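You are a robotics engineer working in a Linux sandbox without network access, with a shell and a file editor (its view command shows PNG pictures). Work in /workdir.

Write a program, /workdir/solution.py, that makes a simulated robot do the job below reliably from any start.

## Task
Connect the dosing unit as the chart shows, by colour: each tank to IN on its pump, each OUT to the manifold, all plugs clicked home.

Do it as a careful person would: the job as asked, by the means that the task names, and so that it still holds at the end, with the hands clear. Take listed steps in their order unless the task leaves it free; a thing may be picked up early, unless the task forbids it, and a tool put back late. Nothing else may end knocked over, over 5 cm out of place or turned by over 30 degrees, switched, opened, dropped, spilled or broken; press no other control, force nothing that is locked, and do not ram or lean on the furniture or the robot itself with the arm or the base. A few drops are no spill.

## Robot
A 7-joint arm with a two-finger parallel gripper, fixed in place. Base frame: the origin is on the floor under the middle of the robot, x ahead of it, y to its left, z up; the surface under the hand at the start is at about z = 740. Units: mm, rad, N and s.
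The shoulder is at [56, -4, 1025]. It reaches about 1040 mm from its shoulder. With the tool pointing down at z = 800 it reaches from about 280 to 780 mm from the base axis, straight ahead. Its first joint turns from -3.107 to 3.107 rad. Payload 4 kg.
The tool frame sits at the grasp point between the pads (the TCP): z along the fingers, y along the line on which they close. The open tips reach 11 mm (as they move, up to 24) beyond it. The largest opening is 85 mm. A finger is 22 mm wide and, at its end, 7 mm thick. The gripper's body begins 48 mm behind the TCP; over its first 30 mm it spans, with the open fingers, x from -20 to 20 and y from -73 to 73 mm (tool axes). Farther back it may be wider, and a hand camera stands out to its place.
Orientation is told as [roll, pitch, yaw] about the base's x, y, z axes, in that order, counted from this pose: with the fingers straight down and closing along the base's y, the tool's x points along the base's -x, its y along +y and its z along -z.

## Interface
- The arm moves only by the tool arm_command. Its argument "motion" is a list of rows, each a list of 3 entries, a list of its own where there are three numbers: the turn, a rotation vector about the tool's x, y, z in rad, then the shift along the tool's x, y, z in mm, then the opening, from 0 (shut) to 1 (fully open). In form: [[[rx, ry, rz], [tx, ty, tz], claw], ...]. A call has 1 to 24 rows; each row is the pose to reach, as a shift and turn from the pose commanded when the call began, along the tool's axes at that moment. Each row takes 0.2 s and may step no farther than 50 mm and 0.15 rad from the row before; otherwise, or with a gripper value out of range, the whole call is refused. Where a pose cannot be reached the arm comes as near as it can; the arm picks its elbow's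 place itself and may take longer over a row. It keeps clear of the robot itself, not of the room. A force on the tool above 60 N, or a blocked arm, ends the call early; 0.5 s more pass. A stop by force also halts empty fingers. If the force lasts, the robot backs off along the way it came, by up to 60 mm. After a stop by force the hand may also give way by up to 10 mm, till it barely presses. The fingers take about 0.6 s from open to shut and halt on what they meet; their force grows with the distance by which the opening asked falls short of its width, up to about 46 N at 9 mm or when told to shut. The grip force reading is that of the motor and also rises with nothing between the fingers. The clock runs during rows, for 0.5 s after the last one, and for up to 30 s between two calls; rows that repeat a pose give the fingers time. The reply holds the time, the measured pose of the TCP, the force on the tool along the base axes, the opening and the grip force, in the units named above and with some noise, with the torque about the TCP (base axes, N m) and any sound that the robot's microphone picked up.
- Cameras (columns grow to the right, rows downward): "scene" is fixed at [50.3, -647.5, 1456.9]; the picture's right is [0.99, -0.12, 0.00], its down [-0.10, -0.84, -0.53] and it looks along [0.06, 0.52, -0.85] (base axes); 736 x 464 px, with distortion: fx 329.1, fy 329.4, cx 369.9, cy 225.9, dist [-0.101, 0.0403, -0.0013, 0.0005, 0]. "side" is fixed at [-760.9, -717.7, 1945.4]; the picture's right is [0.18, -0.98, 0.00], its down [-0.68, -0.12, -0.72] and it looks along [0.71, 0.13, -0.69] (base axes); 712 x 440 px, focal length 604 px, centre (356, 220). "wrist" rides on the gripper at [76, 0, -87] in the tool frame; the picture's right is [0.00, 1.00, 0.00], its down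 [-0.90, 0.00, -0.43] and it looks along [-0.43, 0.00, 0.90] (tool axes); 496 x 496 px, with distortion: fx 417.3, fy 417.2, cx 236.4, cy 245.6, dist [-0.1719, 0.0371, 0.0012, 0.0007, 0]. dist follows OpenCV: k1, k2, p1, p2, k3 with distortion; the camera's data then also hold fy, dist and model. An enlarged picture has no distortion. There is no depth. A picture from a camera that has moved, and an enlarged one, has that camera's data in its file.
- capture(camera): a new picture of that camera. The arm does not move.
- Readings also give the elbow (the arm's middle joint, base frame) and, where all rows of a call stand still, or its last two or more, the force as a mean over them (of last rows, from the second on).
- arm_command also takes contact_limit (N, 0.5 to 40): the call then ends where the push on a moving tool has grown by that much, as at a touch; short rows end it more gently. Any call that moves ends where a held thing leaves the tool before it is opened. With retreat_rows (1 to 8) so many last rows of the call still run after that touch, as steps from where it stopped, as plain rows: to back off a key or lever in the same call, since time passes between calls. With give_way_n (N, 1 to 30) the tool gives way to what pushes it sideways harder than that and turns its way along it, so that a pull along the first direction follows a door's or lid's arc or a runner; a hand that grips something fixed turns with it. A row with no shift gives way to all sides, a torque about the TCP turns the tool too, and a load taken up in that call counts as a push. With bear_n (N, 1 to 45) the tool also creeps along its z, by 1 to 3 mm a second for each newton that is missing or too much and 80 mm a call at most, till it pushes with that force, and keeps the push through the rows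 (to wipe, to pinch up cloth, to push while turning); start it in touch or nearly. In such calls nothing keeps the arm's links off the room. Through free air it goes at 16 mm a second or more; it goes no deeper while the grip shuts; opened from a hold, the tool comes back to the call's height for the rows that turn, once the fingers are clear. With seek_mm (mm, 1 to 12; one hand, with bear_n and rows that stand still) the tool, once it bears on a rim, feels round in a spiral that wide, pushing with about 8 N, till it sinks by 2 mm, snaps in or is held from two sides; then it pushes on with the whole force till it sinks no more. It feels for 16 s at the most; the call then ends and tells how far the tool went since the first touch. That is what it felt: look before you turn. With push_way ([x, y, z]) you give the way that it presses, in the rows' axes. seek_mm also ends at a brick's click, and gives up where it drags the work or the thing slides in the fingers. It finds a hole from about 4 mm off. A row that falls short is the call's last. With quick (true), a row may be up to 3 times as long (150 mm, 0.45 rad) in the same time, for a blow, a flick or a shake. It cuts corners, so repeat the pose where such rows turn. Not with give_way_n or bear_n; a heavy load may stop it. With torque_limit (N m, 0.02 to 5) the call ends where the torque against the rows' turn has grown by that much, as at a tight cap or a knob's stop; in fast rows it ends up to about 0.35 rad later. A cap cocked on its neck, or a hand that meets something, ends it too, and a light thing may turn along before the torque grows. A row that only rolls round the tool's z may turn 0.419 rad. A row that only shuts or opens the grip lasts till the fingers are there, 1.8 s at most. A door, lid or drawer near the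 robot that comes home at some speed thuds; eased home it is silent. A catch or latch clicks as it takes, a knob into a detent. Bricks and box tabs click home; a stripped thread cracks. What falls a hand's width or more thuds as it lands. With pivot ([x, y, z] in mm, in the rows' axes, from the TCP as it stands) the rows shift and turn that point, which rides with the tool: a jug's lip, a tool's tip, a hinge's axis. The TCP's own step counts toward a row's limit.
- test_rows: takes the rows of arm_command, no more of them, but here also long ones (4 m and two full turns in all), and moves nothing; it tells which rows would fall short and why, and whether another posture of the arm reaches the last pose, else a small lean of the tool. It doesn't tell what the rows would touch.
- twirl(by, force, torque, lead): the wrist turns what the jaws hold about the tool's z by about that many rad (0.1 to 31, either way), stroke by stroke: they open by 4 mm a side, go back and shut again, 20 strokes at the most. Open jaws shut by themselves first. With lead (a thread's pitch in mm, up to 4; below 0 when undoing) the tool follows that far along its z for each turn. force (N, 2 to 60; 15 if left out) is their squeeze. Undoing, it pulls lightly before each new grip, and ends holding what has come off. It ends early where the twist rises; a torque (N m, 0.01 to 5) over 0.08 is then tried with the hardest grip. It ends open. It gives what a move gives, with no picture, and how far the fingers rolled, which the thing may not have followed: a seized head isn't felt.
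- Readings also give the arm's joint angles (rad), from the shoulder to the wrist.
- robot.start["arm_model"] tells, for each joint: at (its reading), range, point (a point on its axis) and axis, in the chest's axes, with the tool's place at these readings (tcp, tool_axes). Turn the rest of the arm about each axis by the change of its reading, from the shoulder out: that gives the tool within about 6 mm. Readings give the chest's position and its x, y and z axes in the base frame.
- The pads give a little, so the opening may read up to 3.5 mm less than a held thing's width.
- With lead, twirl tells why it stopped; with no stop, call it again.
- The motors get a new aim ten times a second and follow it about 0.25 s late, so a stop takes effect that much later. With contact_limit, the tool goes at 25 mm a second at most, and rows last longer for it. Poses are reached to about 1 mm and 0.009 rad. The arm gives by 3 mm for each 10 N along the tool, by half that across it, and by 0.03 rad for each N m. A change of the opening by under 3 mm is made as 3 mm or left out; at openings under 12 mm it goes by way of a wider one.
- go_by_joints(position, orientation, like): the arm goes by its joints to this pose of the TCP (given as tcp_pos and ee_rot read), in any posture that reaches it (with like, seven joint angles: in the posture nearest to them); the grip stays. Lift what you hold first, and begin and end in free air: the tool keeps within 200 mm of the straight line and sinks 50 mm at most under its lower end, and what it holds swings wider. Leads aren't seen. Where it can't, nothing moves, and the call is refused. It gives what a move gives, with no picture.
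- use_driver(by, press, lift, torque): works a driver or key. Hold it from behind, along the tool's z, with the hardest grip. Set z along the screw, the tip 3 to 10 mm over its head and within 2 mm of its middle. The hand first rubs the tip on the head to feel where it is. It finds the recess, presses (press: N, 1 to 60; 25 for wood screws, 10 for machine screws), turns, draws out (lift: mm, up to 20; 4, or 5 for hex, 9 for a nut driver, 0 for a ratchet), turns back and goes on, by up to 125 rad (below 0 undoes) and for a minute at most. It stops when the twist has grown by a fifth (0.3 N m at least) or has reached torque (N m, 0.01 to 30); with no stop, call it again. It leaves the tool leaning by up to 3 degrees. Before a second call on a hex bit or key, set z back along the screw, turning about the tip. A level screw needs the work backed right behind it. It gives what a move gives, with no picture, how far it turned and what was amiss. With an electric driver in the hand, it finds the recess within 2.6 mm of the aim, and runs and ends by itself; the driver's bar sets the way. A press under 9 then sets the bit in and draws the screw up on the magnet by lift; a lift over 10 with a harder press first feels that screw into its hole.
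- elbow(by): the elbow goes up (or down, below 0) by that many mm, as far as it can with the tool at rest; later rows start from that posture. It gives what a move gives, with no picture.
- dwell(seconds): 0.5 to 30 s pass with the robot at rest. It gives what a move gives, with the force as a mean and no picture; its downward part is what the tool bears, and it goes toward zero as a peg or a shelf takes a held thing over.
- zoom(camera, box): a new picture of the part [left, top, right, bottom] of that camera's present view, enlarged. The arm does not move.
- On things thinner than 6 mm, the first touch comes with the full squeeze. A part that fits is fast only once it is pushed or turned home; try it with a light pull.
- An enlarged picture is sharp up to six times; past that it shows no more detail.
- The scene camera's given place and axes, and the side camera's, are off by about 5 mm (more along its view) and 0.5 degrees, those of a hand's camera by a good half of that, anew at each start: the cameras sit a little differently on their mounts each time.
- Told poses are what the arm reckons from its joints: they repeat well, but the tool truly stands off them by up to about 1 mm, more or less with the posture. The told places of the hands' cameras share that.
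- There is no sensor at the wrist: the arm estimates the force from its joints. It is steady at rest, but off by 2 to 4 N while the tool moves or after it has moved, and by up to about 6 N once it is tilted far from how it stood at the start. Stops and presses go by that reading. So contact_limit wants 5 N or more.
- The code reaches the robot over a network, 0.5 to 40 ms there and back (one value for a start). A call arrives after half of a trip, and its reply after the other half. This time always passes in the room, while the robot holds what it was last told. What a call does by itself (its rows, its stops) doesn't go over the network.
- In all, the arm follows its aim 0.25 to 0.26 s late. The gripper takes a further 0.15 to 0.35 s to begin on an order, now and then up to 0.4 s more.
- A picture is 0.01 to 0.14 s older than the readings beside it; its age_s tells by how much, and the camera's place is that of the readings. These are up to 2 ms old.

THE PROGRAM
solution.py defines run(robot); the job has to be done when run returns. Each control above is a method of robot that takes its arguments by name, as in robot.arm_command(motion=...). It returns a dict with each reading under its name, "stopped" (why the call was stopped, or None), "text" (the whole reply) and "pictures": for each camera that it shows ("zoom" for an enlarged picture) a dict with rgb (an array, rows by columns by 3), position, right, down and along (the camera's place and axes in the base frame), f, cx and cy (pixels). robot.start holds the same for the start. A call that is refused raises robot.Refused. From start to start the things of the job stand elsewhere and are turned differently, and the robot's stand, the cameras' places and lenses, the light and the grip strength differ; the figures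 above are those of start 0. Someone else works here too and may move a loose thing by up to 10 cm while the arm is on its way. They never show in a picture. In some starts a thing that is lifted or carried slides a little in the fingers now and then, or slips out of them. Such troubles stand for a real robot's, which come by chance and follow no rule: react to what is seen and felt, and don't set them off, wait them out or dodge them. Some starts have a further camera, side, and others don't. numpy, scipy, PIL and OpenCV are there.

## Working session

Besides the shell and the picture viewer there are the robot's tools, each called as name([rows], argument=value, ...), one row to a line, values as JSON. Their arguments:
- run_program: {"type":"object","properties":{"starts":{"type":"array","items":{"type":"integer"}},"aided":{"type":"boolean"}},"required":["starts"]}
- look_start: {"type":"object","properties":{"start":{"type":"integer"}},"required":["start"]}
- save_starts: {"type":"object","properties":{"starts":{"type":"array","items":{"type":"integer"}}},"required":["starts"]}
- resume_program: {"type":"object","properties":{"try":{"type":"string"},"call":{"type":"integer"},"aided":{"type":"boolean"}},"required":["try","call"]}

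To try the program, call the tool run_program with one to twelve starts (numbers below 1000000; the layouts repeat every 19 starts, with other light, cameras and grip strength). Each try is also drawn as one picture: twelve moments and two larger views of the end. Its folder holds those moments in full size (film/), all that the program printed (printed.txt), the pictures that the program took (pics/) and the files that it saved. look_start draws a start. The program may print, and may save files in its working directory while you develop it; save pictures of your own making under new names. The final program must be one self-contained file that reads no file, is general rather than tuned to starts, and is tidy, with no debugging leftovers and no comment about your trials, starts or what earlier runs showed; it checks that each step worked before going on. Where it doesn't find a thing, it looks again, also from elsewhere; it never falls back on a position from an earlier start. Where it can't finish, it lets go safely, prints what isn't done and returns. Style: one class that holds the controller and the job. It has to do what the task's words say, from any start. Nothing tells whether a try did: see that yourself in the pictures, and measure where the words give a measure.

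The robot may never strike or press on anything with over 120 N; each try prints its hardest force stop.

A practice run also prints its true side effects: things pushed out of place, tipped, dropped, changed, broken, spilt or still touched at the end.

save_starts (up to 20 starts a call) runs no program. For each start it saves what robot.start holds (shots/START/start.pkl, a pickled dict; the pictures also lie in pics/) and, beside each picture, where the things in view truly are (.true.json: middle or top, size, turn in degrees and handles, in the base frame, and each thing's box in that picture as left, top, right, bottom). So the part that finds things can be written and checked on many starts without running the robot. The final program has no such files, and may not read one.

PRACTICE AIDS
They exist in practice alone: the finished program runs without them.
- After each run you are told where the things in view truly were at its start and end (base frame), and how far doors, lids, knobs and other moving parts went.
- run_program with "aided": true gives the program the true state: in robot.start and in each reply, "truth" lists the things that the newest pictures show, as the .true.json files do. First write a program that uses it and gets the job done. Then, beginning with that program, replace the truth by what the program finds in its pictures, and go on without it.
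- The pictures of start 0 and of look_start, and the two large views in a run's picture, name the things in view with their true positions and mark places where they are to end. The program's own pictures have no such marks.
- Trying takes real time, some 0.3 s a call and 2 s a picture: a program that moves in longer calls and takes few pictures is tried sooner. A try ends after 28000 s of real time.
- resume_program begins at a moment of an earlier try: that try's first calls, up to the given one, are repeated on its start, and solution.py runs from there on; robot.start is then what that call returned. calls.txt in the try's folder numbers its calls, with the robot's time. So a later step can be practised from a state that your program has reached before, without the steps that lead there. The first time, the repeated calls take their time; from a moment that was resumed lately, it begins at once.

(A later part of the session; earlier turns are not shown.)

```bash
cd /workdir && wc -l src/*.py && cat src/a_head.py src/b_arm.py
```

```text
  177 src/a_head.py
  372 src/b_arm.py
  275 src/c_unit.py
  326 src/d_see.py
  268 src/e_job.py
  211 src/f_lay.py
  161 src/g_job.py
    4 src/z_run.py
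 1794 total
"""Connects the six hoses of the dosing unit, by colour: tank to IN, OUT to the manifold.

All seeing is done with the wrist camera. Lengths are in mm, angles in rad, points in the base
frame. "Unit coordinates" are (along the row of sockets, out from their face, up from the bench).
"""
import heapq
from contextlib import suppress
from dataclasses import dataclass, replace

import cv2
import numpy as np
from scipy.ndimage import map_coordinates
from scipy.optimize import least_squares
from scipy.spatial.distance import cdist
from scipy.spatial.transform import Rotation

UP = np.array([0.0, 0.0, 1.0])
DOWN_POSE = np.diag([-1.0, 1.0, -1.0])
FULL_OPENING = 85.0
SWIVELS = np.radians(np.arange(-60.0, 61.0, 5.0))
STAND_POLE = np.array([-58.0, 165.0])
# The range of joints 2 to 4 within which the arm is drawn in and high.
RAISED_ARM = ([0.15, -0.5, 0.6], [0.6, 0.5, 1.4])
# How the arm yields: its joints (rad per N mm), the tool along its axes (mm per N) and about them.
JOINT_GIVE, TOOL_GIVE, TWIST_GIVE = 1e-6, (0.2, 0.2, 0.3), 2.5e-5

COLOURS = ("yellow", "blue", "green")
HUES = np.array([53.0, 215.0, 122.0], np.float32)
HUE_WIDTHS = np.array([20.0, 28.0, 40.0], np.float32)
SATURATIONS = np.array([0.82, 0.75, 0.68], np.float32)

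ROLES = ("tank", "IN", "OUT", "manifold")
BENCH_GUESS = 740.0
# How far the bench reaches out from the unit's face, and beyond its last sockets.
BENCH_DEPTH, BENCH_BEYOND = 345.0, 300.0
SOCKET_HEIGHT = 45.0
RING_RADII = (7.2, 12.2)

# A plug is a coloured barrel with a nipple ahead of it and a white collar behind it.
BARREL_RADIUS, BARREL_HALF = 8.0, 14.0
NIPPLE_LENGTH, COLLAR_LENGTH, COLLAR_RADIUS = 14.0, 10.0, 5.4
HOSE_RADIUS, HOSE_LENGTH = 3.0, 402.0
# Left alone, a hose lies in a U of this width; held by its middle, it hangs this far.
HOSE_WIDTH, HANGING_LENGTH = 90.0, 225.0
TRACE_STEP = 5.0

# A plug is taken with the hand leaning, so that the hand later stays clear of the unit. The
# fingers' lowest corner then lies behind and under the barrel's middle.
LEAN, GRIP_BACK, GRIP_LOW = np.radians(32.0), 11.0, 7.3
FINGER_HALF, FINGER_THICKNESS = 11.0, 7.0
BARREL_OPENING, HOSE_OPENING = 23.0, 16.0
CARRY_HEIGHT, APPROACH_HEIGHT = 82.0, 75.0
PUSH_FORCES, SEAT_TOLERANCE = (10, 15, 20, 25, 30, 35, 40, 45), 2.8
ROCKING = np.array([0.04, 0.0, 0.02])

# Hoses wait in slanting lanes on the bench: where the first begins, their width and their slant.
FIRST_LANE, LANE_WIDTH, LANE_SLANT = 135.0, 150.0, 0.6
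MOST_STEPS, MOST_FAILURES = 90, 7

# The map of the bench, in unit coordinates: its corner, its size in cells, and a cell's width.
MAP_CORNER, MAP_SHAPE, MAP_CELL = np.array([-300.0, 0.0]), (250, 660), 2.0


class Trouble(Exception):
    """A step did not work out; the job can go on from a fresh look."""


@dataclass(eq=False)
class Socket:
    colour: int
    role: str
    place: np.ndarray
    filled: bool = False
    home: bool = False
    presses: int = 0
    partner: "Socket" = None

    def __str__(self):
        return f"{COLOURS[self.colour]} {self.role}"


@dataclass(eq=False)
class Plug:
    colour: int
    centre: np.ndarray
    axis: np.ndarray
    score: float = 0.0
    hose: np.ndarray = None
    covered: np.ndarray = None
    mate: object = None

    @property
    def yaw(self):
        return np.arctan2(self.axis[1], self.axis[0])

    @property
    def tail(self):
        return self.centre - (BARREL_HALF + COLLAR_LENGTH) * self.axis


@dataclass(eq=False)
class Link:
    """Two sockets to be joined, the side of the unit that they lie toward (-1 or 1), the bounds of
    their hose's lane, and the pose in which its inner plug waits there."""
    inner: Socket
    outer: Socket
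    side: float
    lane: tuple
    berth: Plug
    moves: int = 0
    drags: int = 0

    @property
    def ends_in(self):
        return self.inner.filled + self.outer.filled


@dataclass(eq=False)
class Grip:
    place: np.ndarray
    axes: np.ndarray
    opening: float
    width: float


def unit(v):
    return v / np.maximum(np.linalg.norm(v, axis=-1, keepdims=True), 1e-9)


def wrap(angle):
    return (angle + np.pi) % (2 * np.pi) - np.pi


def heading(yaw, pitch=0.0):
    return np.stack([np.cos(yaw) * np.cos(pitch), np.sin(yaw) * np.cos(pitch),
                     np.sin(pitch) + 0 * yaw], -1)


def turn(axis, angle):
    """Rotation matrices about x, y or z (axis 0, 1 or 2)."""
    angle = np.asarray(angle, float)
    i, j = (axis + 1) % 3, (axis + 2) % 3
    m = np.zeros(angle.shape + (3, 3))
    m[..., axis, axis] = 1
    m[..., i, i] = m[..., j, j] = np.cos(angle)
    m[..., j, i] = np.sin(angle)
    m[..., i, j] = -np.sin(angle)
    return m


def hand_axes(yaw, lean):
    """Tool axes with the fingers leaning from straight down toward yaw, the camera behind."""
    return turn(2, yaw) @ turn(1, -lean) @ DOWN_POSE


def resting_hose(lengths, side):
    """Points of a hose in its resting shape, so far along it from its first plug, and its heading
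    there toward that plug. The plug lies at the origin along x, the other on its right for side 1."""
    radius = HOSE_WIDTH / 2
    leg = (HOSE_LENGTH - np.pi * radius) / 2
    angles = np.clip((lengths - leg) / radius, 0, np.pi)
    back = np.minimum(np.minimum(lengths, HOSE_LENGTH - lengths), leg) + radius * np.sin(angles)
    return (np.column_stack([-back - BARREL_HALF - COLLAR_LENGTH, side * radius * (np.cos(angles) - 1), 0 * back]),
            side * angles)


def bend(points):
    """The angle by which a line of points turns to the left from its start to its end."""
    legs = np.diff(points, axis=0)
    return wrap(np.diff(np.arctan2(legs[:, 1], legs[:, 0]))).sum()


def sample(image, pixels):
    """Values of a one-channel image at (column, row) places; 0 outside it."""
    return map_coordinates(image, [pixels[..., 1], pixels[..., 0]], order=1)


class DosingJob:
    """Controller and job."""

    def __init__(self, robot):
        self.robot = robot
        self.state = robot.start
        self.aim = self.pose()
        self.opening = FULL_OPENING
        self.sounds = []
        self.bench = BENCH_GUESS
        self.sockets = []
        self.origin = self.unit_axes = self.inward = self.facing = self.middle = None
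        self.camera_error = np.zeros(6)
        self.setbacks = []
        self.doubtful = []
        self.links = []
        self.expected = []
        self.checked = False
        self.read_arm_model()
        self.read_camera()

    # ------------------------------------------------------------------ kinematics

    def read_arm_model(self):
        """Brings the arm's joint axes to the base frame, with all joints at zero."""
        model = self.state["arm_model"]
        chest = np.array(self.state["chest axes"]).T
        origin = np.array(self.state["chest position"])
        self.low, self.high = np.array(model["range"]).T
        self.pivots = np.array(model["point"]) @ chest.T + origin
        self.axes = unit(np.array(model["axis"]) @ chest.T)
        self.home = chest @ model["tcp"] + origin, chest @ np.array(model["tool_axes"]).T
        place, axes, self.pivots, self.axes = self.forward(-np.array(model["at"]))
        self.home = place, axes
        self.shoulder = np.append(self.pivots[0, :2], self.pivots[1, 2])
        self.lengths = np.diff([*self.pivots[1::2, 2], place[2]])

    def forward(self, joints):
        """TCP, tool axes, and a point and the direction of each joint's axis."""
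        rotation, shift, points, axes = np.eye(3), np.zeros(3), [], []
        for point, axis, angle in zip(self.pivots, self.axes, joints):
            points.append(rotation @ point + shift)
            axes.append(rotation @ axis)
            step = cv2.Rodrigues(axis * angle)[0]
            shift = shift + rotation @ (point - step @ point)
            rotation = rotation @ step
        return (rotation @ self.home[0] + shift, rotation @ self.home[1],
                np.array(points), np.array(axes))

    def postures(self, place, axes):
        """Joint angles for each elbow swivel and both wrist flips, and what each costs."""
< truncated lines 287-325 >
...rt[0] + part * shift, start[1] @ cv2.Rodrigues(part * twist)[0])
                for part in np.arange(1, count + 1) / count]

    def plan(self, poses, first=None, pull=0.0):
        """Smoothly joined postures through the poses, as (cost, joints at each pose, whole way).

        With first, the way begins in that posture; with pull, near the present one. None if no
        such way exists.
        """
        way, marks = [poses[0]], [0]
        for start, end in zip(poses, poses[1:]):
            way += self.between(start, end)
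            marks.append(len(way) - 1)
        if first is None:
            joints, total = self.postures(*way[0])
            total = total + pull * np.abs(joints - self.joints()).sum(1)
        else:
            joints, total = np.array([first]), np.zeros(1)
        layers, links = [joints], []
        for pose in way[1:]:
            joints, cost = self.postures(*pose)
            step = np.abs(joints[:, None] - layers[-1][None])
            options = total + np.where(step.max(2) < 0.8, (step ** 2).sum(2), np.inf)
            links.append(options.argmin(1))
            total = options.min(1) + cost * 3 / len(way)
            layers.append(joints)
            if not np.isfinite(total).any():
                return None
        if not np.isfinite(total).any():
            return None
        picks = [total.argmin()]
        for link in reversed(links):
            picks.append(link[picks[-1]])
        chain = [layer[pick] for layer, pick in zip(layers, reversed(picks))]
        return total.min(), [chain[mark] for mark in marks], list(zip(way, chain))

    def solve(self, place, axes, joints):
        """Polishes nearly right joint angles so that they give the pose exactly."""
        for _ in range(4):
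            at, facing, points, spins = self.forward(joints)
            error = np.append((place - at) / 300, Rotation.from_matrix(axes @ facing.T).as_rotvec())
            jacobian = np.vstack([np.cross(spins, at - points).T / 300, spins.T])
            joints = joints + jacobian.T @ np.linalg.solve(
                jacobian @ jacobian.T + 1e-4 * np.eye(6), error)
        return joints

    def stretched(self, place, axes):
        """The pose, with the fingers leaning away from the shoulder as far as the arm's reach demands."""
        hinge = unit(np.cross(place - self.shoulder, UP))
        for lean in np.arange(0.0, 1.1, 0.05):
            leaning = cv2.Rodrigues(lean * hinge)[0] @ axes
            if np.linalg.norm(place - self.lengths[2] * leaning[:, 2] - self.shoulder) < self.lengths[:2].sum() - 35:
                break
        return place, leaning

    def loaded(self, pose, point, force):
        """The pose to command so that the yielding arm stands at the given one while it exerts a
        force at a point of the tool frame."""
        place, axes = pose
        at, _, points, spins = self.forward(self.joints())
        jacobian = np.vstack([np.cross(spins, at - points).T, spins.T])
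        give = JOINT_GIVE * jacobian @ jacobian.T
        give[:3, :3] += axes @ np.diag(TOOL_GIVE) @ axes.T
        give[3:, 3:] += TWIST_GIVE * np.eye(3)
        offset = give @ np.append(force, np.cross(axes @ point, force))
        return place + offset[:3], cv2.Rodrigues(offset[3:])[0] @ axes

    # ------------------------------------------------------------------ obstacles

    @staticmethod
    def tip_length(opening):
        """How far the finger tips reach beyond the TCP."""
        return 24.0 - 57.0 + np.sqrt(57.0 ** 2 - (opening / 2 - 6.0) ** 2)

    def hand_points(self, opening):
        """Points on the surface of the hand and wrist, in the tool frame."""
        tip, gap = self.tip_length(opening), opening / 2
        sections = [(tip, 11, gap, gap + 7), (tip - 12, 11, gap, gap + 8),
                    (tip - 24, 11, gap, gap + 14), (tip - 36, 12, gap, gap + 20),
                    (tip - 46, 17, gap, gap + 26), (tip - 58, 19, 0, gap / 2 + 48),
                    (-48, 20, 0, gap / 4 + 63), (-62, 20, 0, gap / 4 + 63),
                    (-78, 20, 0, gap / 4 + 63)]
        points = [(x * wide, side * y, z) for z, wide, inner, outer in sections
                  for x in (-1, 0, 1) for side in (-1, 1) for y in np.linspace(inner, outer, 3)]
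        points += [(radius * np.cos(a), radius * np.sin(a), z)
                   for z, radius in ((-80, 38), (-105, 39), (-135, 40), (-170, 45), (-220, 45),
                                     (-270, 47), (-320, 50))
                   for a in np.arange(12) * np.pi / 6]
        for xs, wide, zs in (((-54, -38), 20, (-88, -110, -135)), ((62, 102), 17, (-75, -115)),
                             ((50, 86), 47, (-140, -190))):
            points += [(x, y, z) for x in xs for y in (-wide, 0, wide) for z in zs]
        return np.array(points, float)

    def to_unit(self, points):
        return (points - np.append(self.origin, self.bench)) @ self.unit_axes

    def from_unit(self, along, out, height):
        return np.append(self.origin, self.bench) + self.unit_axes @ [along, out, height]

    def obstacles(self):
        """The unit, the things behind it and the seated plugs, as boxes in unit coordinates."""
        at = {role: sorted(self.to_unit(s.place)[0] for s in self.sockets if s.role == role)
              for role in ROLES}
        tanks, manifold = at["tank"], at["manifold"]
        boxes = [(tanks[0] - 60, manifold[-1] + 40, 0, 0, 135),
                 (tanks[0] - 60, at["OUT"][-1] + 35, 0, 0, 220),
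                 (tanks[0] - 60, tanks[-1] + 55, 9, 0, 26),
                 (tanks[0] - 60, tanks[-1] + 55, 4, 125, 155),
                 (tanks[0] - 400, tanks[0], -40, 0, 160),
                 (at["OUT"][-1], manifold[-1] + 500, -30, 0, 200),
                 (at["IN"][-1], manifold[-1] + 500, -80, 0, 400)]
        for pair in zip(at["IN"], at["OUT"]):
            middle = np.mean(pair)
            boxes += [(middle - 36, middle + 36, 18, 80, 151), (middle - 28, middle + 28, 22, 92, 138)]
        for socket in self.sockets:
            if socket.filled:
                along = self.to_unit(socket.place)[0]
                boxes.append((along - 8, along + 8, 40, SOCKET_HEIGHT - 8, SOCKET_HEIGHT + 8))
        boxes = np.array(boxes, float)
        back = np.where(boxes[:, 3] == SOCKET_HEIGHT - 8, 0.0, -600.0)
        return np.stack([boxes[:, 0], back, boxes[:, 3]], 1), boxes[:, [1, 2, 4]]

    def clearance(self, points, boxes=None):
        """How far the nearest of the points (last but one axis) stays from any obstacle."""
        if not self.sockets:
            return (points[..., 2] - self.bench - 230).min(-1)
        low, high = boxes or self.obstacles()
        local = self.to_unit(points)[..., None, :]
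        return np.maximum(low - local, local - high).max(-1).min((-1, -2))

    def swing_is_clear(self, start, end, floor):
        """Whether the hand stays clear, and over the floor height, on a straight joint move."""
        shape = self.hand_points(self.opening)
        frames = [self.forward(start + part * (end - start))
                  for part in np.linspace(0, 1, int(np.abs(end - start).max() / 0.06) + 3)]
        hands = np.array([shape @ axes.T + place for place, axes, _, _ in frames])
        gaps, lows = self.clearance(hands), hands[..., 2].min(1)
        pole = min(np.linalg.norm(points[3, :2] - STAND_POLE) for _, _, points, _ in frames)
        return (gaps.min() > min(25.0, gaps[0] - 2, gaps[-1] - 2) and pole > 120
                and lows.min() > min(floor, lows[0] - 3, lows[-1] - 3))

    # ------------------------------------------------------------------ moving

    def pose(self):
        return (np.array(self.state["tcp_pos"], float),
                Rotation.from_euler("xyz", self.state["ee_rot"]).as_matrix() @ DOWN_POSE)

    def joints(self):
        return np.array(self.state["joint angles"], float)

    def take(self, reply, aim):
        """Keeps a reply, the sounds in it, and the pose that is commanded after it."""
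        self.state = reply
        if reply.get("heard"):
            self.sounds.append(str(reply["heard"]))
        reached = self.pose()
        settled = aim and not reply["stopped"] and np.linalg.norm(reached[0] - aim[0]) < 3
        self.aim = aim if settled else reached
        return reply

    def swing(self, place, axes, joints):
        """One move by the joints into the given posture. If that is refused, a long move is made
        in parts and a short one by rows."""
        angles = Rotation.from_matrix(axes @ DOWN_POSE).as_euler("xyz")
        try:
            reply = self.robot.go_by_joints(position=place.tolist(), orientation=angles.tolist(),
                                            like=joints.tolist())
        except self.robot.Refused:
            here = self.joints()
            move = self.swing if np.abs(joints - here).max() > 1.0 else lambda p, r, _: self.slide(p, r)
            for via in (here + (joints - here) / 3, here + (joints - here) * 2 / 3):
                move(*self.forward(via)[:2], via)
            move(place, axes, joints)
            reply = self.state
        if self.take(reply, (place, axes))["stopped"] or np.linalg.norm(self.pose()[0] - place) > 15:
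            self.shed()
            raise Trouble(f"a move fell short: {reply['stopped']}")

    def follow(self, way, slack):
        """Goes along a planned way in as few joint moves as keep the TCP within slack of it."""
        places = np.array([pose[0] for pose, _ in way])
        starts, legs = places[:-1], np.diff(places, axis=0)
        done = 0
        while done < len(way) - 1:
            here = self.joints()
            for goal in range(len(way) - 1, done, -1):
                pose, joints = way[goal]
                joints = self.solve(*pose, joints)
                track = np.array([self.forward(here + part * (joints - here))[0]
                                  for part in np.linspace(0.1, 0.9, 7)])[:, None] - starts
                share = np.clip((track * legs).sum(2) / ((legs ** 2).sum(1) + 1e-6), 0, 1)
                stray = np.linalg.norm(track - share[..., None] * legs, axis=2).min(1).max()
                if stray < slack and self.swing_is_clear(here, joints, self.bench + 70):
                    break
            self.swing(*pose, joints)
            done = goal

    def travel(self, place, axes, joints=None):
        """Takes the empty hand through free air to a pose, by way of high poses if need be."""
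        if joints is None:
            options, cost = self.postures(place, axes)
            if not np.isfinite(cost).any():
                raise Trouble("a pose is out of reach")
            joints = options[np.argmin(cost + 0.4 * np.abs(options - self.joints()).sum(1))]
        goal = self.solve(place, axes, joints)
        floor = self.bench + 80
        if self.swing_is_clear(self.joints(), goal, floor):
            return self.swing(place, axes, goal)
        direct = self.plan([(place, axes), self.pose()], first=joints)
        if direct and np.abs(direct[1][-1] - self.joints()).max() < 0.8:
            shape = self.hand_points(self.opening)
            gaps = self.clearance(np.array([shape @ r.T + p for (p, r), _ in direct[2]]))
            if gaps.min() > min(25.0, gaps[0] - 2, gaps[-1] - 2):
                return self.follow(direct[2][::-1], 15.0)
        ends = (self.pose(), self.joints()), ((place, axes), joints)
        climbs = [[self.climb(*end, height) or [end] for end in ends] for height in (200, 280, 360)]
        random = np.random.default_rng(0)
        for shares in [()] + [(0.5,)] * 6 + [(0.0, 1.0), (0.25, 0.75)] * 6:
            for rise, fall in climbs:
                first, last = rise[-1][1], self.solve(*fall[-1][0], fall[-1][1])
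                vias = [first + share * (last - first) for share in shares]
                for via in vias:
                    via[1:4] = random.uniform(*RAISED_ARM)
                chain = [first, *vias, last]
                if all(self.swing_is_clear(a, b, floor + 40) for a, b in zip(chain, chain[1:])):
                    self.follow(rise, 20.0)
                    for via in vias:
                        self.swing(*self.forward(via)[:2], via)
                    self.swing(*fall[-1][0], last)
                    return self.follow(fall[::-1], 20.0)
        raise Trouble("found no free way for the arm")

    def climb(self, pose, joints, height):
        """A planned way from a posture up to a height over the bench, away from the unit."""
        place, axes = pose
        top = np.append(place[:2], max(place[2], self.bench + height))
        if self.sockets:
            top = top + self.unit_axes[:, 1] * max(0.0, 90 - self.to_unit(top)[1])
        upright = hand_axes(np.arctan2(-axes[0, 1], axes[1, 1]), 0.0)
        for facing in (axes, upright):
            found = self.plan([pose, (top, facing)], first=joints)
            if found:
                return found[2]
        return None

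    def slide(self, place, axes=None, step=30.0, **options):
        """A short straight move of the TCP."""
        start, facing = self.aim
        axes = facing if axes is None else axes
        shift = facing.T @ (place - start)
        twist = Rotation.from_matrix(facing.T @ axes).as_rotvec()
        count = min(24, int(max(np.linalg.norm(shift) / step, np.linalg.norm(twist) / 0.1)) + 1)
        rows = [[(twist * part).tolist(), (shift * part).tolist(), self.opening / FULL_OPENING]
                for part in np.arange(1, count + 1) / count]
        return self.take(self.robot.arm_command(motion=rows, **options), (place, axes))

    def pull(self, place, axes):
        """A slow straight move with something held, which ends if that is caught."""
        if self.slide(place, axes, step=15, contact_limit=16)["stopped"]:
            raise Trouble(f"a hose is caught or lost: {self.state['stopped']}")

    def drive(self, poses):
        """Commands the poses, one a row, however far the hand falls short of them."""
        start, facing = self.aim
        rows = [[Rotation.from_matrix(facing.T @ axes).as_rotvec().tolist(), (facing.T @ (place - start)).tolist(),
                 self.opening / FULL_OPENING] for place, axes in poses]
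        if self.take(self.robot.arm_command(motion=rows), None)["stopped"]:
            raise Trouble(f"a push stopped: {self.state['stopped']}")
        self.aim = poses[-1]

    def set_opening(self, opening):
        """Opens or shuts the fingers and gives the width that they reach."""
        self.opening = float(opening)
        return self.slide(self.aim[0])["grip_width"]

    def shed(self):
        """Opens empty fingers wide where there is room, so that a hose caught on one slips off."""
        if self.opening and self.clearance(self.hand_points(FULL_OPENING) @ self.aim[1].T + self.aim[0]) > 4:
            self.set_opening(FULL_OPENING)

    def settle(self, seconds=0.5):
        self.take(self.robot.dwell(seconds=seconds), self.aim)
```

```bash
cd /workdir && cat src/c_unit.py
```

```text
    # ------------------------------------------------------------------ pictures

    def read_camera(self):
        """Takes the camera's mounting and its white balance from the first picture."""
        picture = self.state["pictures"]["wrist"]
        place, axes = self.pose()
        self.mount = axes.T @ (picture["position"] - place)
        self.camera_axes = {name: axes.T @ picture[name] for name in ("right", "down", "along")}
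        self.lens = {name: picture[name] for name in ("f", "fy", "cx", "cy", "dist") if name in picture}
        self.picture_size = np.array(picture["rgb"].shape[1::-1])
        pixels = picture["rgb"].reshape(-1, 3).astype(np.float32)
        pale = pixels[(pixels.min(1) > 0.72 * pixels.max(1)) & (pixels.max(1) > 130)]
        white = np.median(pale, axis=0) if len(pale) > 2000 else np.ones(3, np.float32)
        self.white_gain = white.mean() / white / 255

    def look(self, box=None):
        """A wrist picture, or an enlarged part, with a map of how strong each hose colour is."""
        if box is None:
            picture = dict(self.robot.capture(camera="wrist")["pictures"]["wrist"])
        else:
            picture = dict(self.robot.zoom(camera="wrist", box=box)["pictures"]["zoom"])
        return self.develop(picture)

    def develop(self, picture):
        balanced = (picture["rgb"] * self.white_gain).astype(np.float32)
        hue, saturation, value = cv2.split(cv2.cvtColor(balanced, cv2.COLOR_RGB2HSV))
        off = np.abs((hue - HUES[:, None, None] + 180) % 360 - 180)
        picture["tint"] = (np.clip((HUE_WIDTHS[:, None, None] - off) / 6, 0, 1)
                           * np.clip((saturation - 0.15) / (SATURATIONS[:, None, None] - 0.15), 0, 1)
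                           * np.clip((value - 0.08) / 0.07, 0, 1)).astype(np.float32)
        picture["any"] = picture["tint"].max(0)
        return picture

    def camera(self, picture, error=None):
        """Place and axes (right, down, along) of a picture's camera, with its error undone."""
        error = self.camera_error if error is None else error
        axes = np.column_stack([picture["right"], picture["down"], picture["along"]])
        return picture["position"] + axes @ error[:3], axes @ cv2.Rodrigues(error[3:])[0]

    def project(self, picture, points, error=None):
        """Pixels of base frame points."""
        place, axes = self.camera(picture, error)
        local = (points - place) @ axes
        depth = np.maximum(local[..., 2], 1.0)
        x, y = np.clip(local[..., 0] / depth, -2, 2), np.clip(local[..., 1] / depth, -2, 2)
        k1, k2, p1, p2, k3 = picture.get("dist", np.zeros(5))
        r2 = x * x + y * y
        gain = 1 + r2 * (k1 + r2 * (k2 + r2 * k3))
        x, y = (x * gain + 2 * p1 * x * y + p2 * (r2 + 2 * x * x),
                y * gain + p1 * (r2 + 2 * y * y) + 2 * p2 * x * y)
        return np.stack([picture["cx"] + picture["f"] * x,
                         picture["cy"] + picture.get("fy", picture["f"]) * y], -1)

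    def unproject(self, picture, pixel, height):
        """The point at a height that a pixel shows."""
        matrix = np.array([[picture["f"], 0, picture["cx"]],
                           [0, picture.get("fy", picture["f"]), picture["cy"]], [0, 0, 1]])
        flat = cv2.undistortPoints(np.array([[pixel]], float), matrix,
                                   np.array(picture.get("dist", np.zeros(5)), float))[0, 0]
        place, axes = self.camera(picture)
        ray = axes @ np.append(flat, 1.0)
        return place + ray * (height - place[2]) / min(ray[2], -1e-3)

    def look_at(self, target, views):
        """Goes to the best view of a point that can be reached safely, and takes a picture.

        A view is (drawback, yaw, slope of the line of sight from straight down, its length, how
        far the point lies above the picture's middle as an angle).
        """
        shape = self.hand_points(FULL_OPENING)
        gaze = np.arctan2(-self.camera_axes["along"][0], self.camera_axes["along"][2])
        options = []
        for drawback, yaw, slope, distance, high in views:
            axes = hand_axes(yaw, slope + high - gaze)
            place = target - distance * heading(yaw, slope - np.pi / 2) - axes @ self.mount
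            joints, cost = self.postures(place, axes)
            cost = drawback + 0.5 * cost + 0.25 * np.abs(joints - self.joints()).sum(1)
            points = shape @ axes.T + place
            if (np.isfinite(cost).any() and points[:, 2].min() > self.bench + 80
                    and self.clearance(points) > 30):
                options.append((cost.min(), place, axes, joints[cost.argmin()]))
        trouble = Trouble("found no place to look from")
        for _, place, axes, joints in sorted(options, key=lambda option: option[0])[:3]:
            try:
                self.travel(place, axes, joints)
            except Trouble as failure:
                trouble = failure
                continue
            self.set_opening(FULL_OPENING)
            return self.look()
        raise trouble

    # ------------------------------------------------------------------ finding the sockets

    def find_rings(self, picture):
        """Rough places of the coloured socket rings in a picture, as (colour, point)."""
        rings = []
        for colour, tint in enumerate(picture["tint"]):
            for level in (0.5, 0.35, 0.65, 0.2, 0.1):
                contours, nesting = cv2.findContours((tint > level).astype(np.uint8),
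                                                     cv2.RETR_CCOMP, cv2.CHAIN_APPROX_NONE)
                for hole, links in zip(contours, nesting[0] if contours else ()):
                    rim = contours[links[3]]
                    if links[3] < 0 or len(hole) < 8 or len(rim) < 20:
                        continue
                    pixel, sizes, _ = cv2.fitEllipse(rim)
                    point = self.unproject(picture, pixel, self.bench + SOCKET_HEIGHT)
                    size = max(sizes) * ((point - picture["position"]) @ picture["along"]) / picture["f"]
                    if (0.12 < cv2.contourArea(hole) / cv2.contourArea(rim) < 0.7
                            and 17 < size < 33
                            and np.linalg.norm(hole.mean((0, 1)) - pixel) < 0.12 * max(sizes)
                            and not any(c == colour and np.linalg.norm(p - point) < 10
                                        for c, p in rings)):
                        rings.append((colour, point))
        return rings

    @staticmethod
    def row_of(rings):
        """The longest straight row among the sighted rings: its rings, middle and direction."""
        points = np.array([point[:2] for _, point in rings]).reshape(-1, 2)
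        best = np.zeros(len(points), bool)
        for i, start in enumerate(points):
            for end in points[:i]:
                if np.linalg.norm(end - start) > 40:
                    near = np.abs((points - start) @ (unit(end - start)[::-1] * [1, -1])) < 14
                    best = near if near.sum() > best.sum() else best
        if best.sum() < 3:
            return [], None, None
        middle = points[best].mean(0)
        direction = np.linalg.svd(points[best] - middle)[2][0]
        direction *= np.sign(direction @ [middle[1], -middle[0]])
        row = []
        for colour, point in sorted((ring for ring, near in zip(rings, best) if near),
                                    key=lambda ring: ring[1][:2] @ direction):
            if row and row[-1][0] == colour and np.linalg.norm(row[-1][1][-1] - point) < 20:
                row[-1][1].append(point)
            else:
                row.append((colour, [point]))
        return [(colour, np.mean(seen, axis=0)) for colour, seen in row], middle, np.append(direction, 0.0)

    def find_sockets(self):
        """Looks around until the row of twelve sockets is seen, and names them. Gives the pictures."""
        self.sockets, rings, pictures = [], [], []
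        place = self.pose()[0]
        focus = np.arctan2(place[1], place[0])
        for radius, slope, distance in ((600, 0.6, 430), (640, 0.75, 450), (540, 0.55, 400)):
            bearings = list(np.radians(np.arange(-120, 121, 24) + self.random.uniform(-12, 12)))
            while bearings:
                bearing = min(bearings, key=lambda b: abs(b - focus))
                bearings.remove(bearing)
                target = radius * heading(bearing) + (self.bench + SOCKET_HEIGHT) * UP
                try:
                    picture = self.look_at(target, [(abs(side), bearing + side, slope, distance, 0.05)
                                                    for side in (0, -0.3, 0.3)])
                except Trouble:
                    continue
                pictures.append(picture)
                rings += self.find_rings(picture)
                row, middle, along = self.row_of(rings)
                row = [(colour, point) for colour, point in row
                       if any(self.ring_pixel(seen, colour, point, along) is not None for seen in pictures)]
                if all(sum(c == colour for c, _ in row) == len(ROLES) for colour in range(3)):
                    self.name_sockets(row, along[:2])
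                    return pictures
                if row:
                    focus = np.arctan2(middle[1], middle[0])
                    if abs(bearing - focus) > 1.1:
                        break
        raise Trouble("the twelve sockets were not found")

    def name_sockets(self, row, direction):
        """Each colour's rings run tank, IN, OUT, manifold; the tanks stand farther apart."""
        gaps = [np.linalg.norm(row[a][1] - row[b][1]) for a, b in ((0, 2), (-1, -3))]
        roles = ROLES if gaps[0] > gaps[1] else ROLES[::-1]
        for colour in range(3):
            places = [point for c, point in row if c == colour]
            four = [Socket(colour, role, place) for role, place in zip(roles, places)]
            for i, socket in enumerate(four):
                socket.partner = four[i ^ 1]
            self.sockets += four
        self.set_unit_frame(direction)

    def set_unit_frame(self, direction):
        places = np.array([socket.place for socket in self.sockets])
        middle = places.mean(0)
        along = np.linalg.svd(places[:, :2] - middle[:2])[2][0]
        along = np.append(along * np.sign(along @ direction), 0.0)
        self.unit_axes = np.column_stack([along, np.cross(along, UP), UP])
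        self.origin = (middle + along * ((places - middle) @ along).min())[:2]
        self.bench = middle[2] - SOCKET_HEIGHT
        self.inward = -self.unit_axes[:, 1]
        self.facing = np.arctan2(self.inward[1], self.inward[0])
        self.middle = self.to_unit(places)[:, 0].max() / 2

    def ring_pixel(self, picture, colour, centre, along):
        """The exact pixel of the middle of a socket in a row along that way, or None where no whole
        ring is seen there."""
        angles = np.arange(32) * np.pi / 16
        spokes = np.outer(np.cos(angles), along) + np.outer(np.sin(angles), UP)
        inner, outer = RING_RADII

        def strength(centres, radius):
            return sample(picture["tint"][colour], self.project(picture, centres[..., None, :] + radius * spokes))

        steps = np.arange(-9.0, 9.1, 1.0)
        grid = centre + (steps[:, None, None] * along + 1.5 * steps[:, None] * UP).reshape(-1, 3)
        match = (2 * strength(grid, (inner + outer) / 2) - strength(grid, inner - 2.5)
                 - strength(grid, outer + 2.5)).mean(1)
        centre = grid[match.argmax()]
        band = strength(centre, (inner + outer) / 2)
        if match.max() < 0.6 or band.min() < 0.5 * np.median(band):
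            return None
        radii = np.arange(inner - 2.5, outer + 2.6, 0.25)
        for _ in range(3):
            profile = np.array([strength(centre, radius) for radius in radii])
            if profile.max(0).min() < 0.3:
                return None
            profile = np.clip(profile / profile.max(0) - 0.3, 0, 0.4)
            middle = radii @ profile / profile.sum(0)
            centre = centre + 2 * (middle @ spokes) / len(spokes)
        return self.project(picture, centre)

    def calibrate(self, pictures):
        """Views the sockets from several sides; solves their places and the camera's error."""
        length = 2 * self.middle
        stations = [(0.08, 0.7, 0.75), (0.3, 0.7, 1.0), (0.55, 0.7, 0.75),
                    (0.45, -0.7, 0.75), (0.7, -0.7, 1.0), (0.92, -0.7, 0.75)]
        if self.to_unit(self.pose()[0])[0] > length / 2:
            stations.reverse()
        for share, side, slope in stations:
            views = [(2 * (1 - part) + abs(steep - slope) + distance / 200,
                      self.facing + part * side, steep, distance, high)
                     for part in (1, 0.6, 0.2) for steep in (0.6, 0.75, 1.0)
                     for distance in (210, 260) for high in (0.05, 0.3)]
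            try:
                pictures.append(self.look_at(self.from_unit(share * length, 0, SOCKET_HEIGHT), views))
            except Trouble:
                continue
        self.adjust(pictures)

    def adjust(self, pictures):
        """Fits the sockets and the camera to the pictures. Two of them at least must bear out each socket."""
        for _ in range(2):
            seen = []
            for picture in pictures:
                pixels = {i: self.ring_pixel(picture, s.colour, s.place, self.unit_axes[:, 0])
                          for i, s in enumerate(self.sockets)}
                pixels = {i: pixel for i, pixel in pixels.items() if pixel is not None}
                if pixels:
                    seen.append((picture, list(pixels), np.array(list(pixels.values()))))
            guess = np.array([socket.place for socket in self.sockets])
            spread = np.array([2.0, 2.0, 3.0, 0.005, 0.005, 0.005])

            def misfit(values):
                error, places = values[:6] * spread, guess + values[6:42].reshape(-1, 3)
                slips = values[42:].reshape(-1, 3)
                local = self.to_unit(places)
                trend = np.polyval(np.polyfit(local[:, 0], local[:, 1], 1), local[:, 0])
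                return np.concatenate(
                    [values[:6], values[6:42] / 30, slips.ravel() / 0.4,
                     (local[:, 2] - local[:, 2].mean()) / 0.5, (local[:, 1] - trend) / 0.7]
                    + [(self.project(picture, places[which] + slip, error) - pixels).ravel() / 0.3
                       for (picture, which, pixels), slip in zip(seen, slips)])

            fit = least_squares(misfit, np.zeros(42 + 3 * len(seen)), loss="soft_l1", f_scale=2.0,
                                max_nfev=12)
            self.camera_error = fit.x[:6] * spread
            for socket, place in zip(self.sockets, guess + fit.x[6:42].reshape(-1, 3)):
                socket.place = place
            self.set_unit_frame(self.unit_axes[:2, 0])
        agreeing = [i for picture, which, pixels in seen for i, pixel in zip(which, pixels)
                    if np.linalg.norm(self.project(picture, self.sockets[i].place) - pixel) < 3]
        if min(agreeing.count(i) for i in range(len(self.sockets))) < 2:
            raise Trouble("a socket was not seen from two sides")
```

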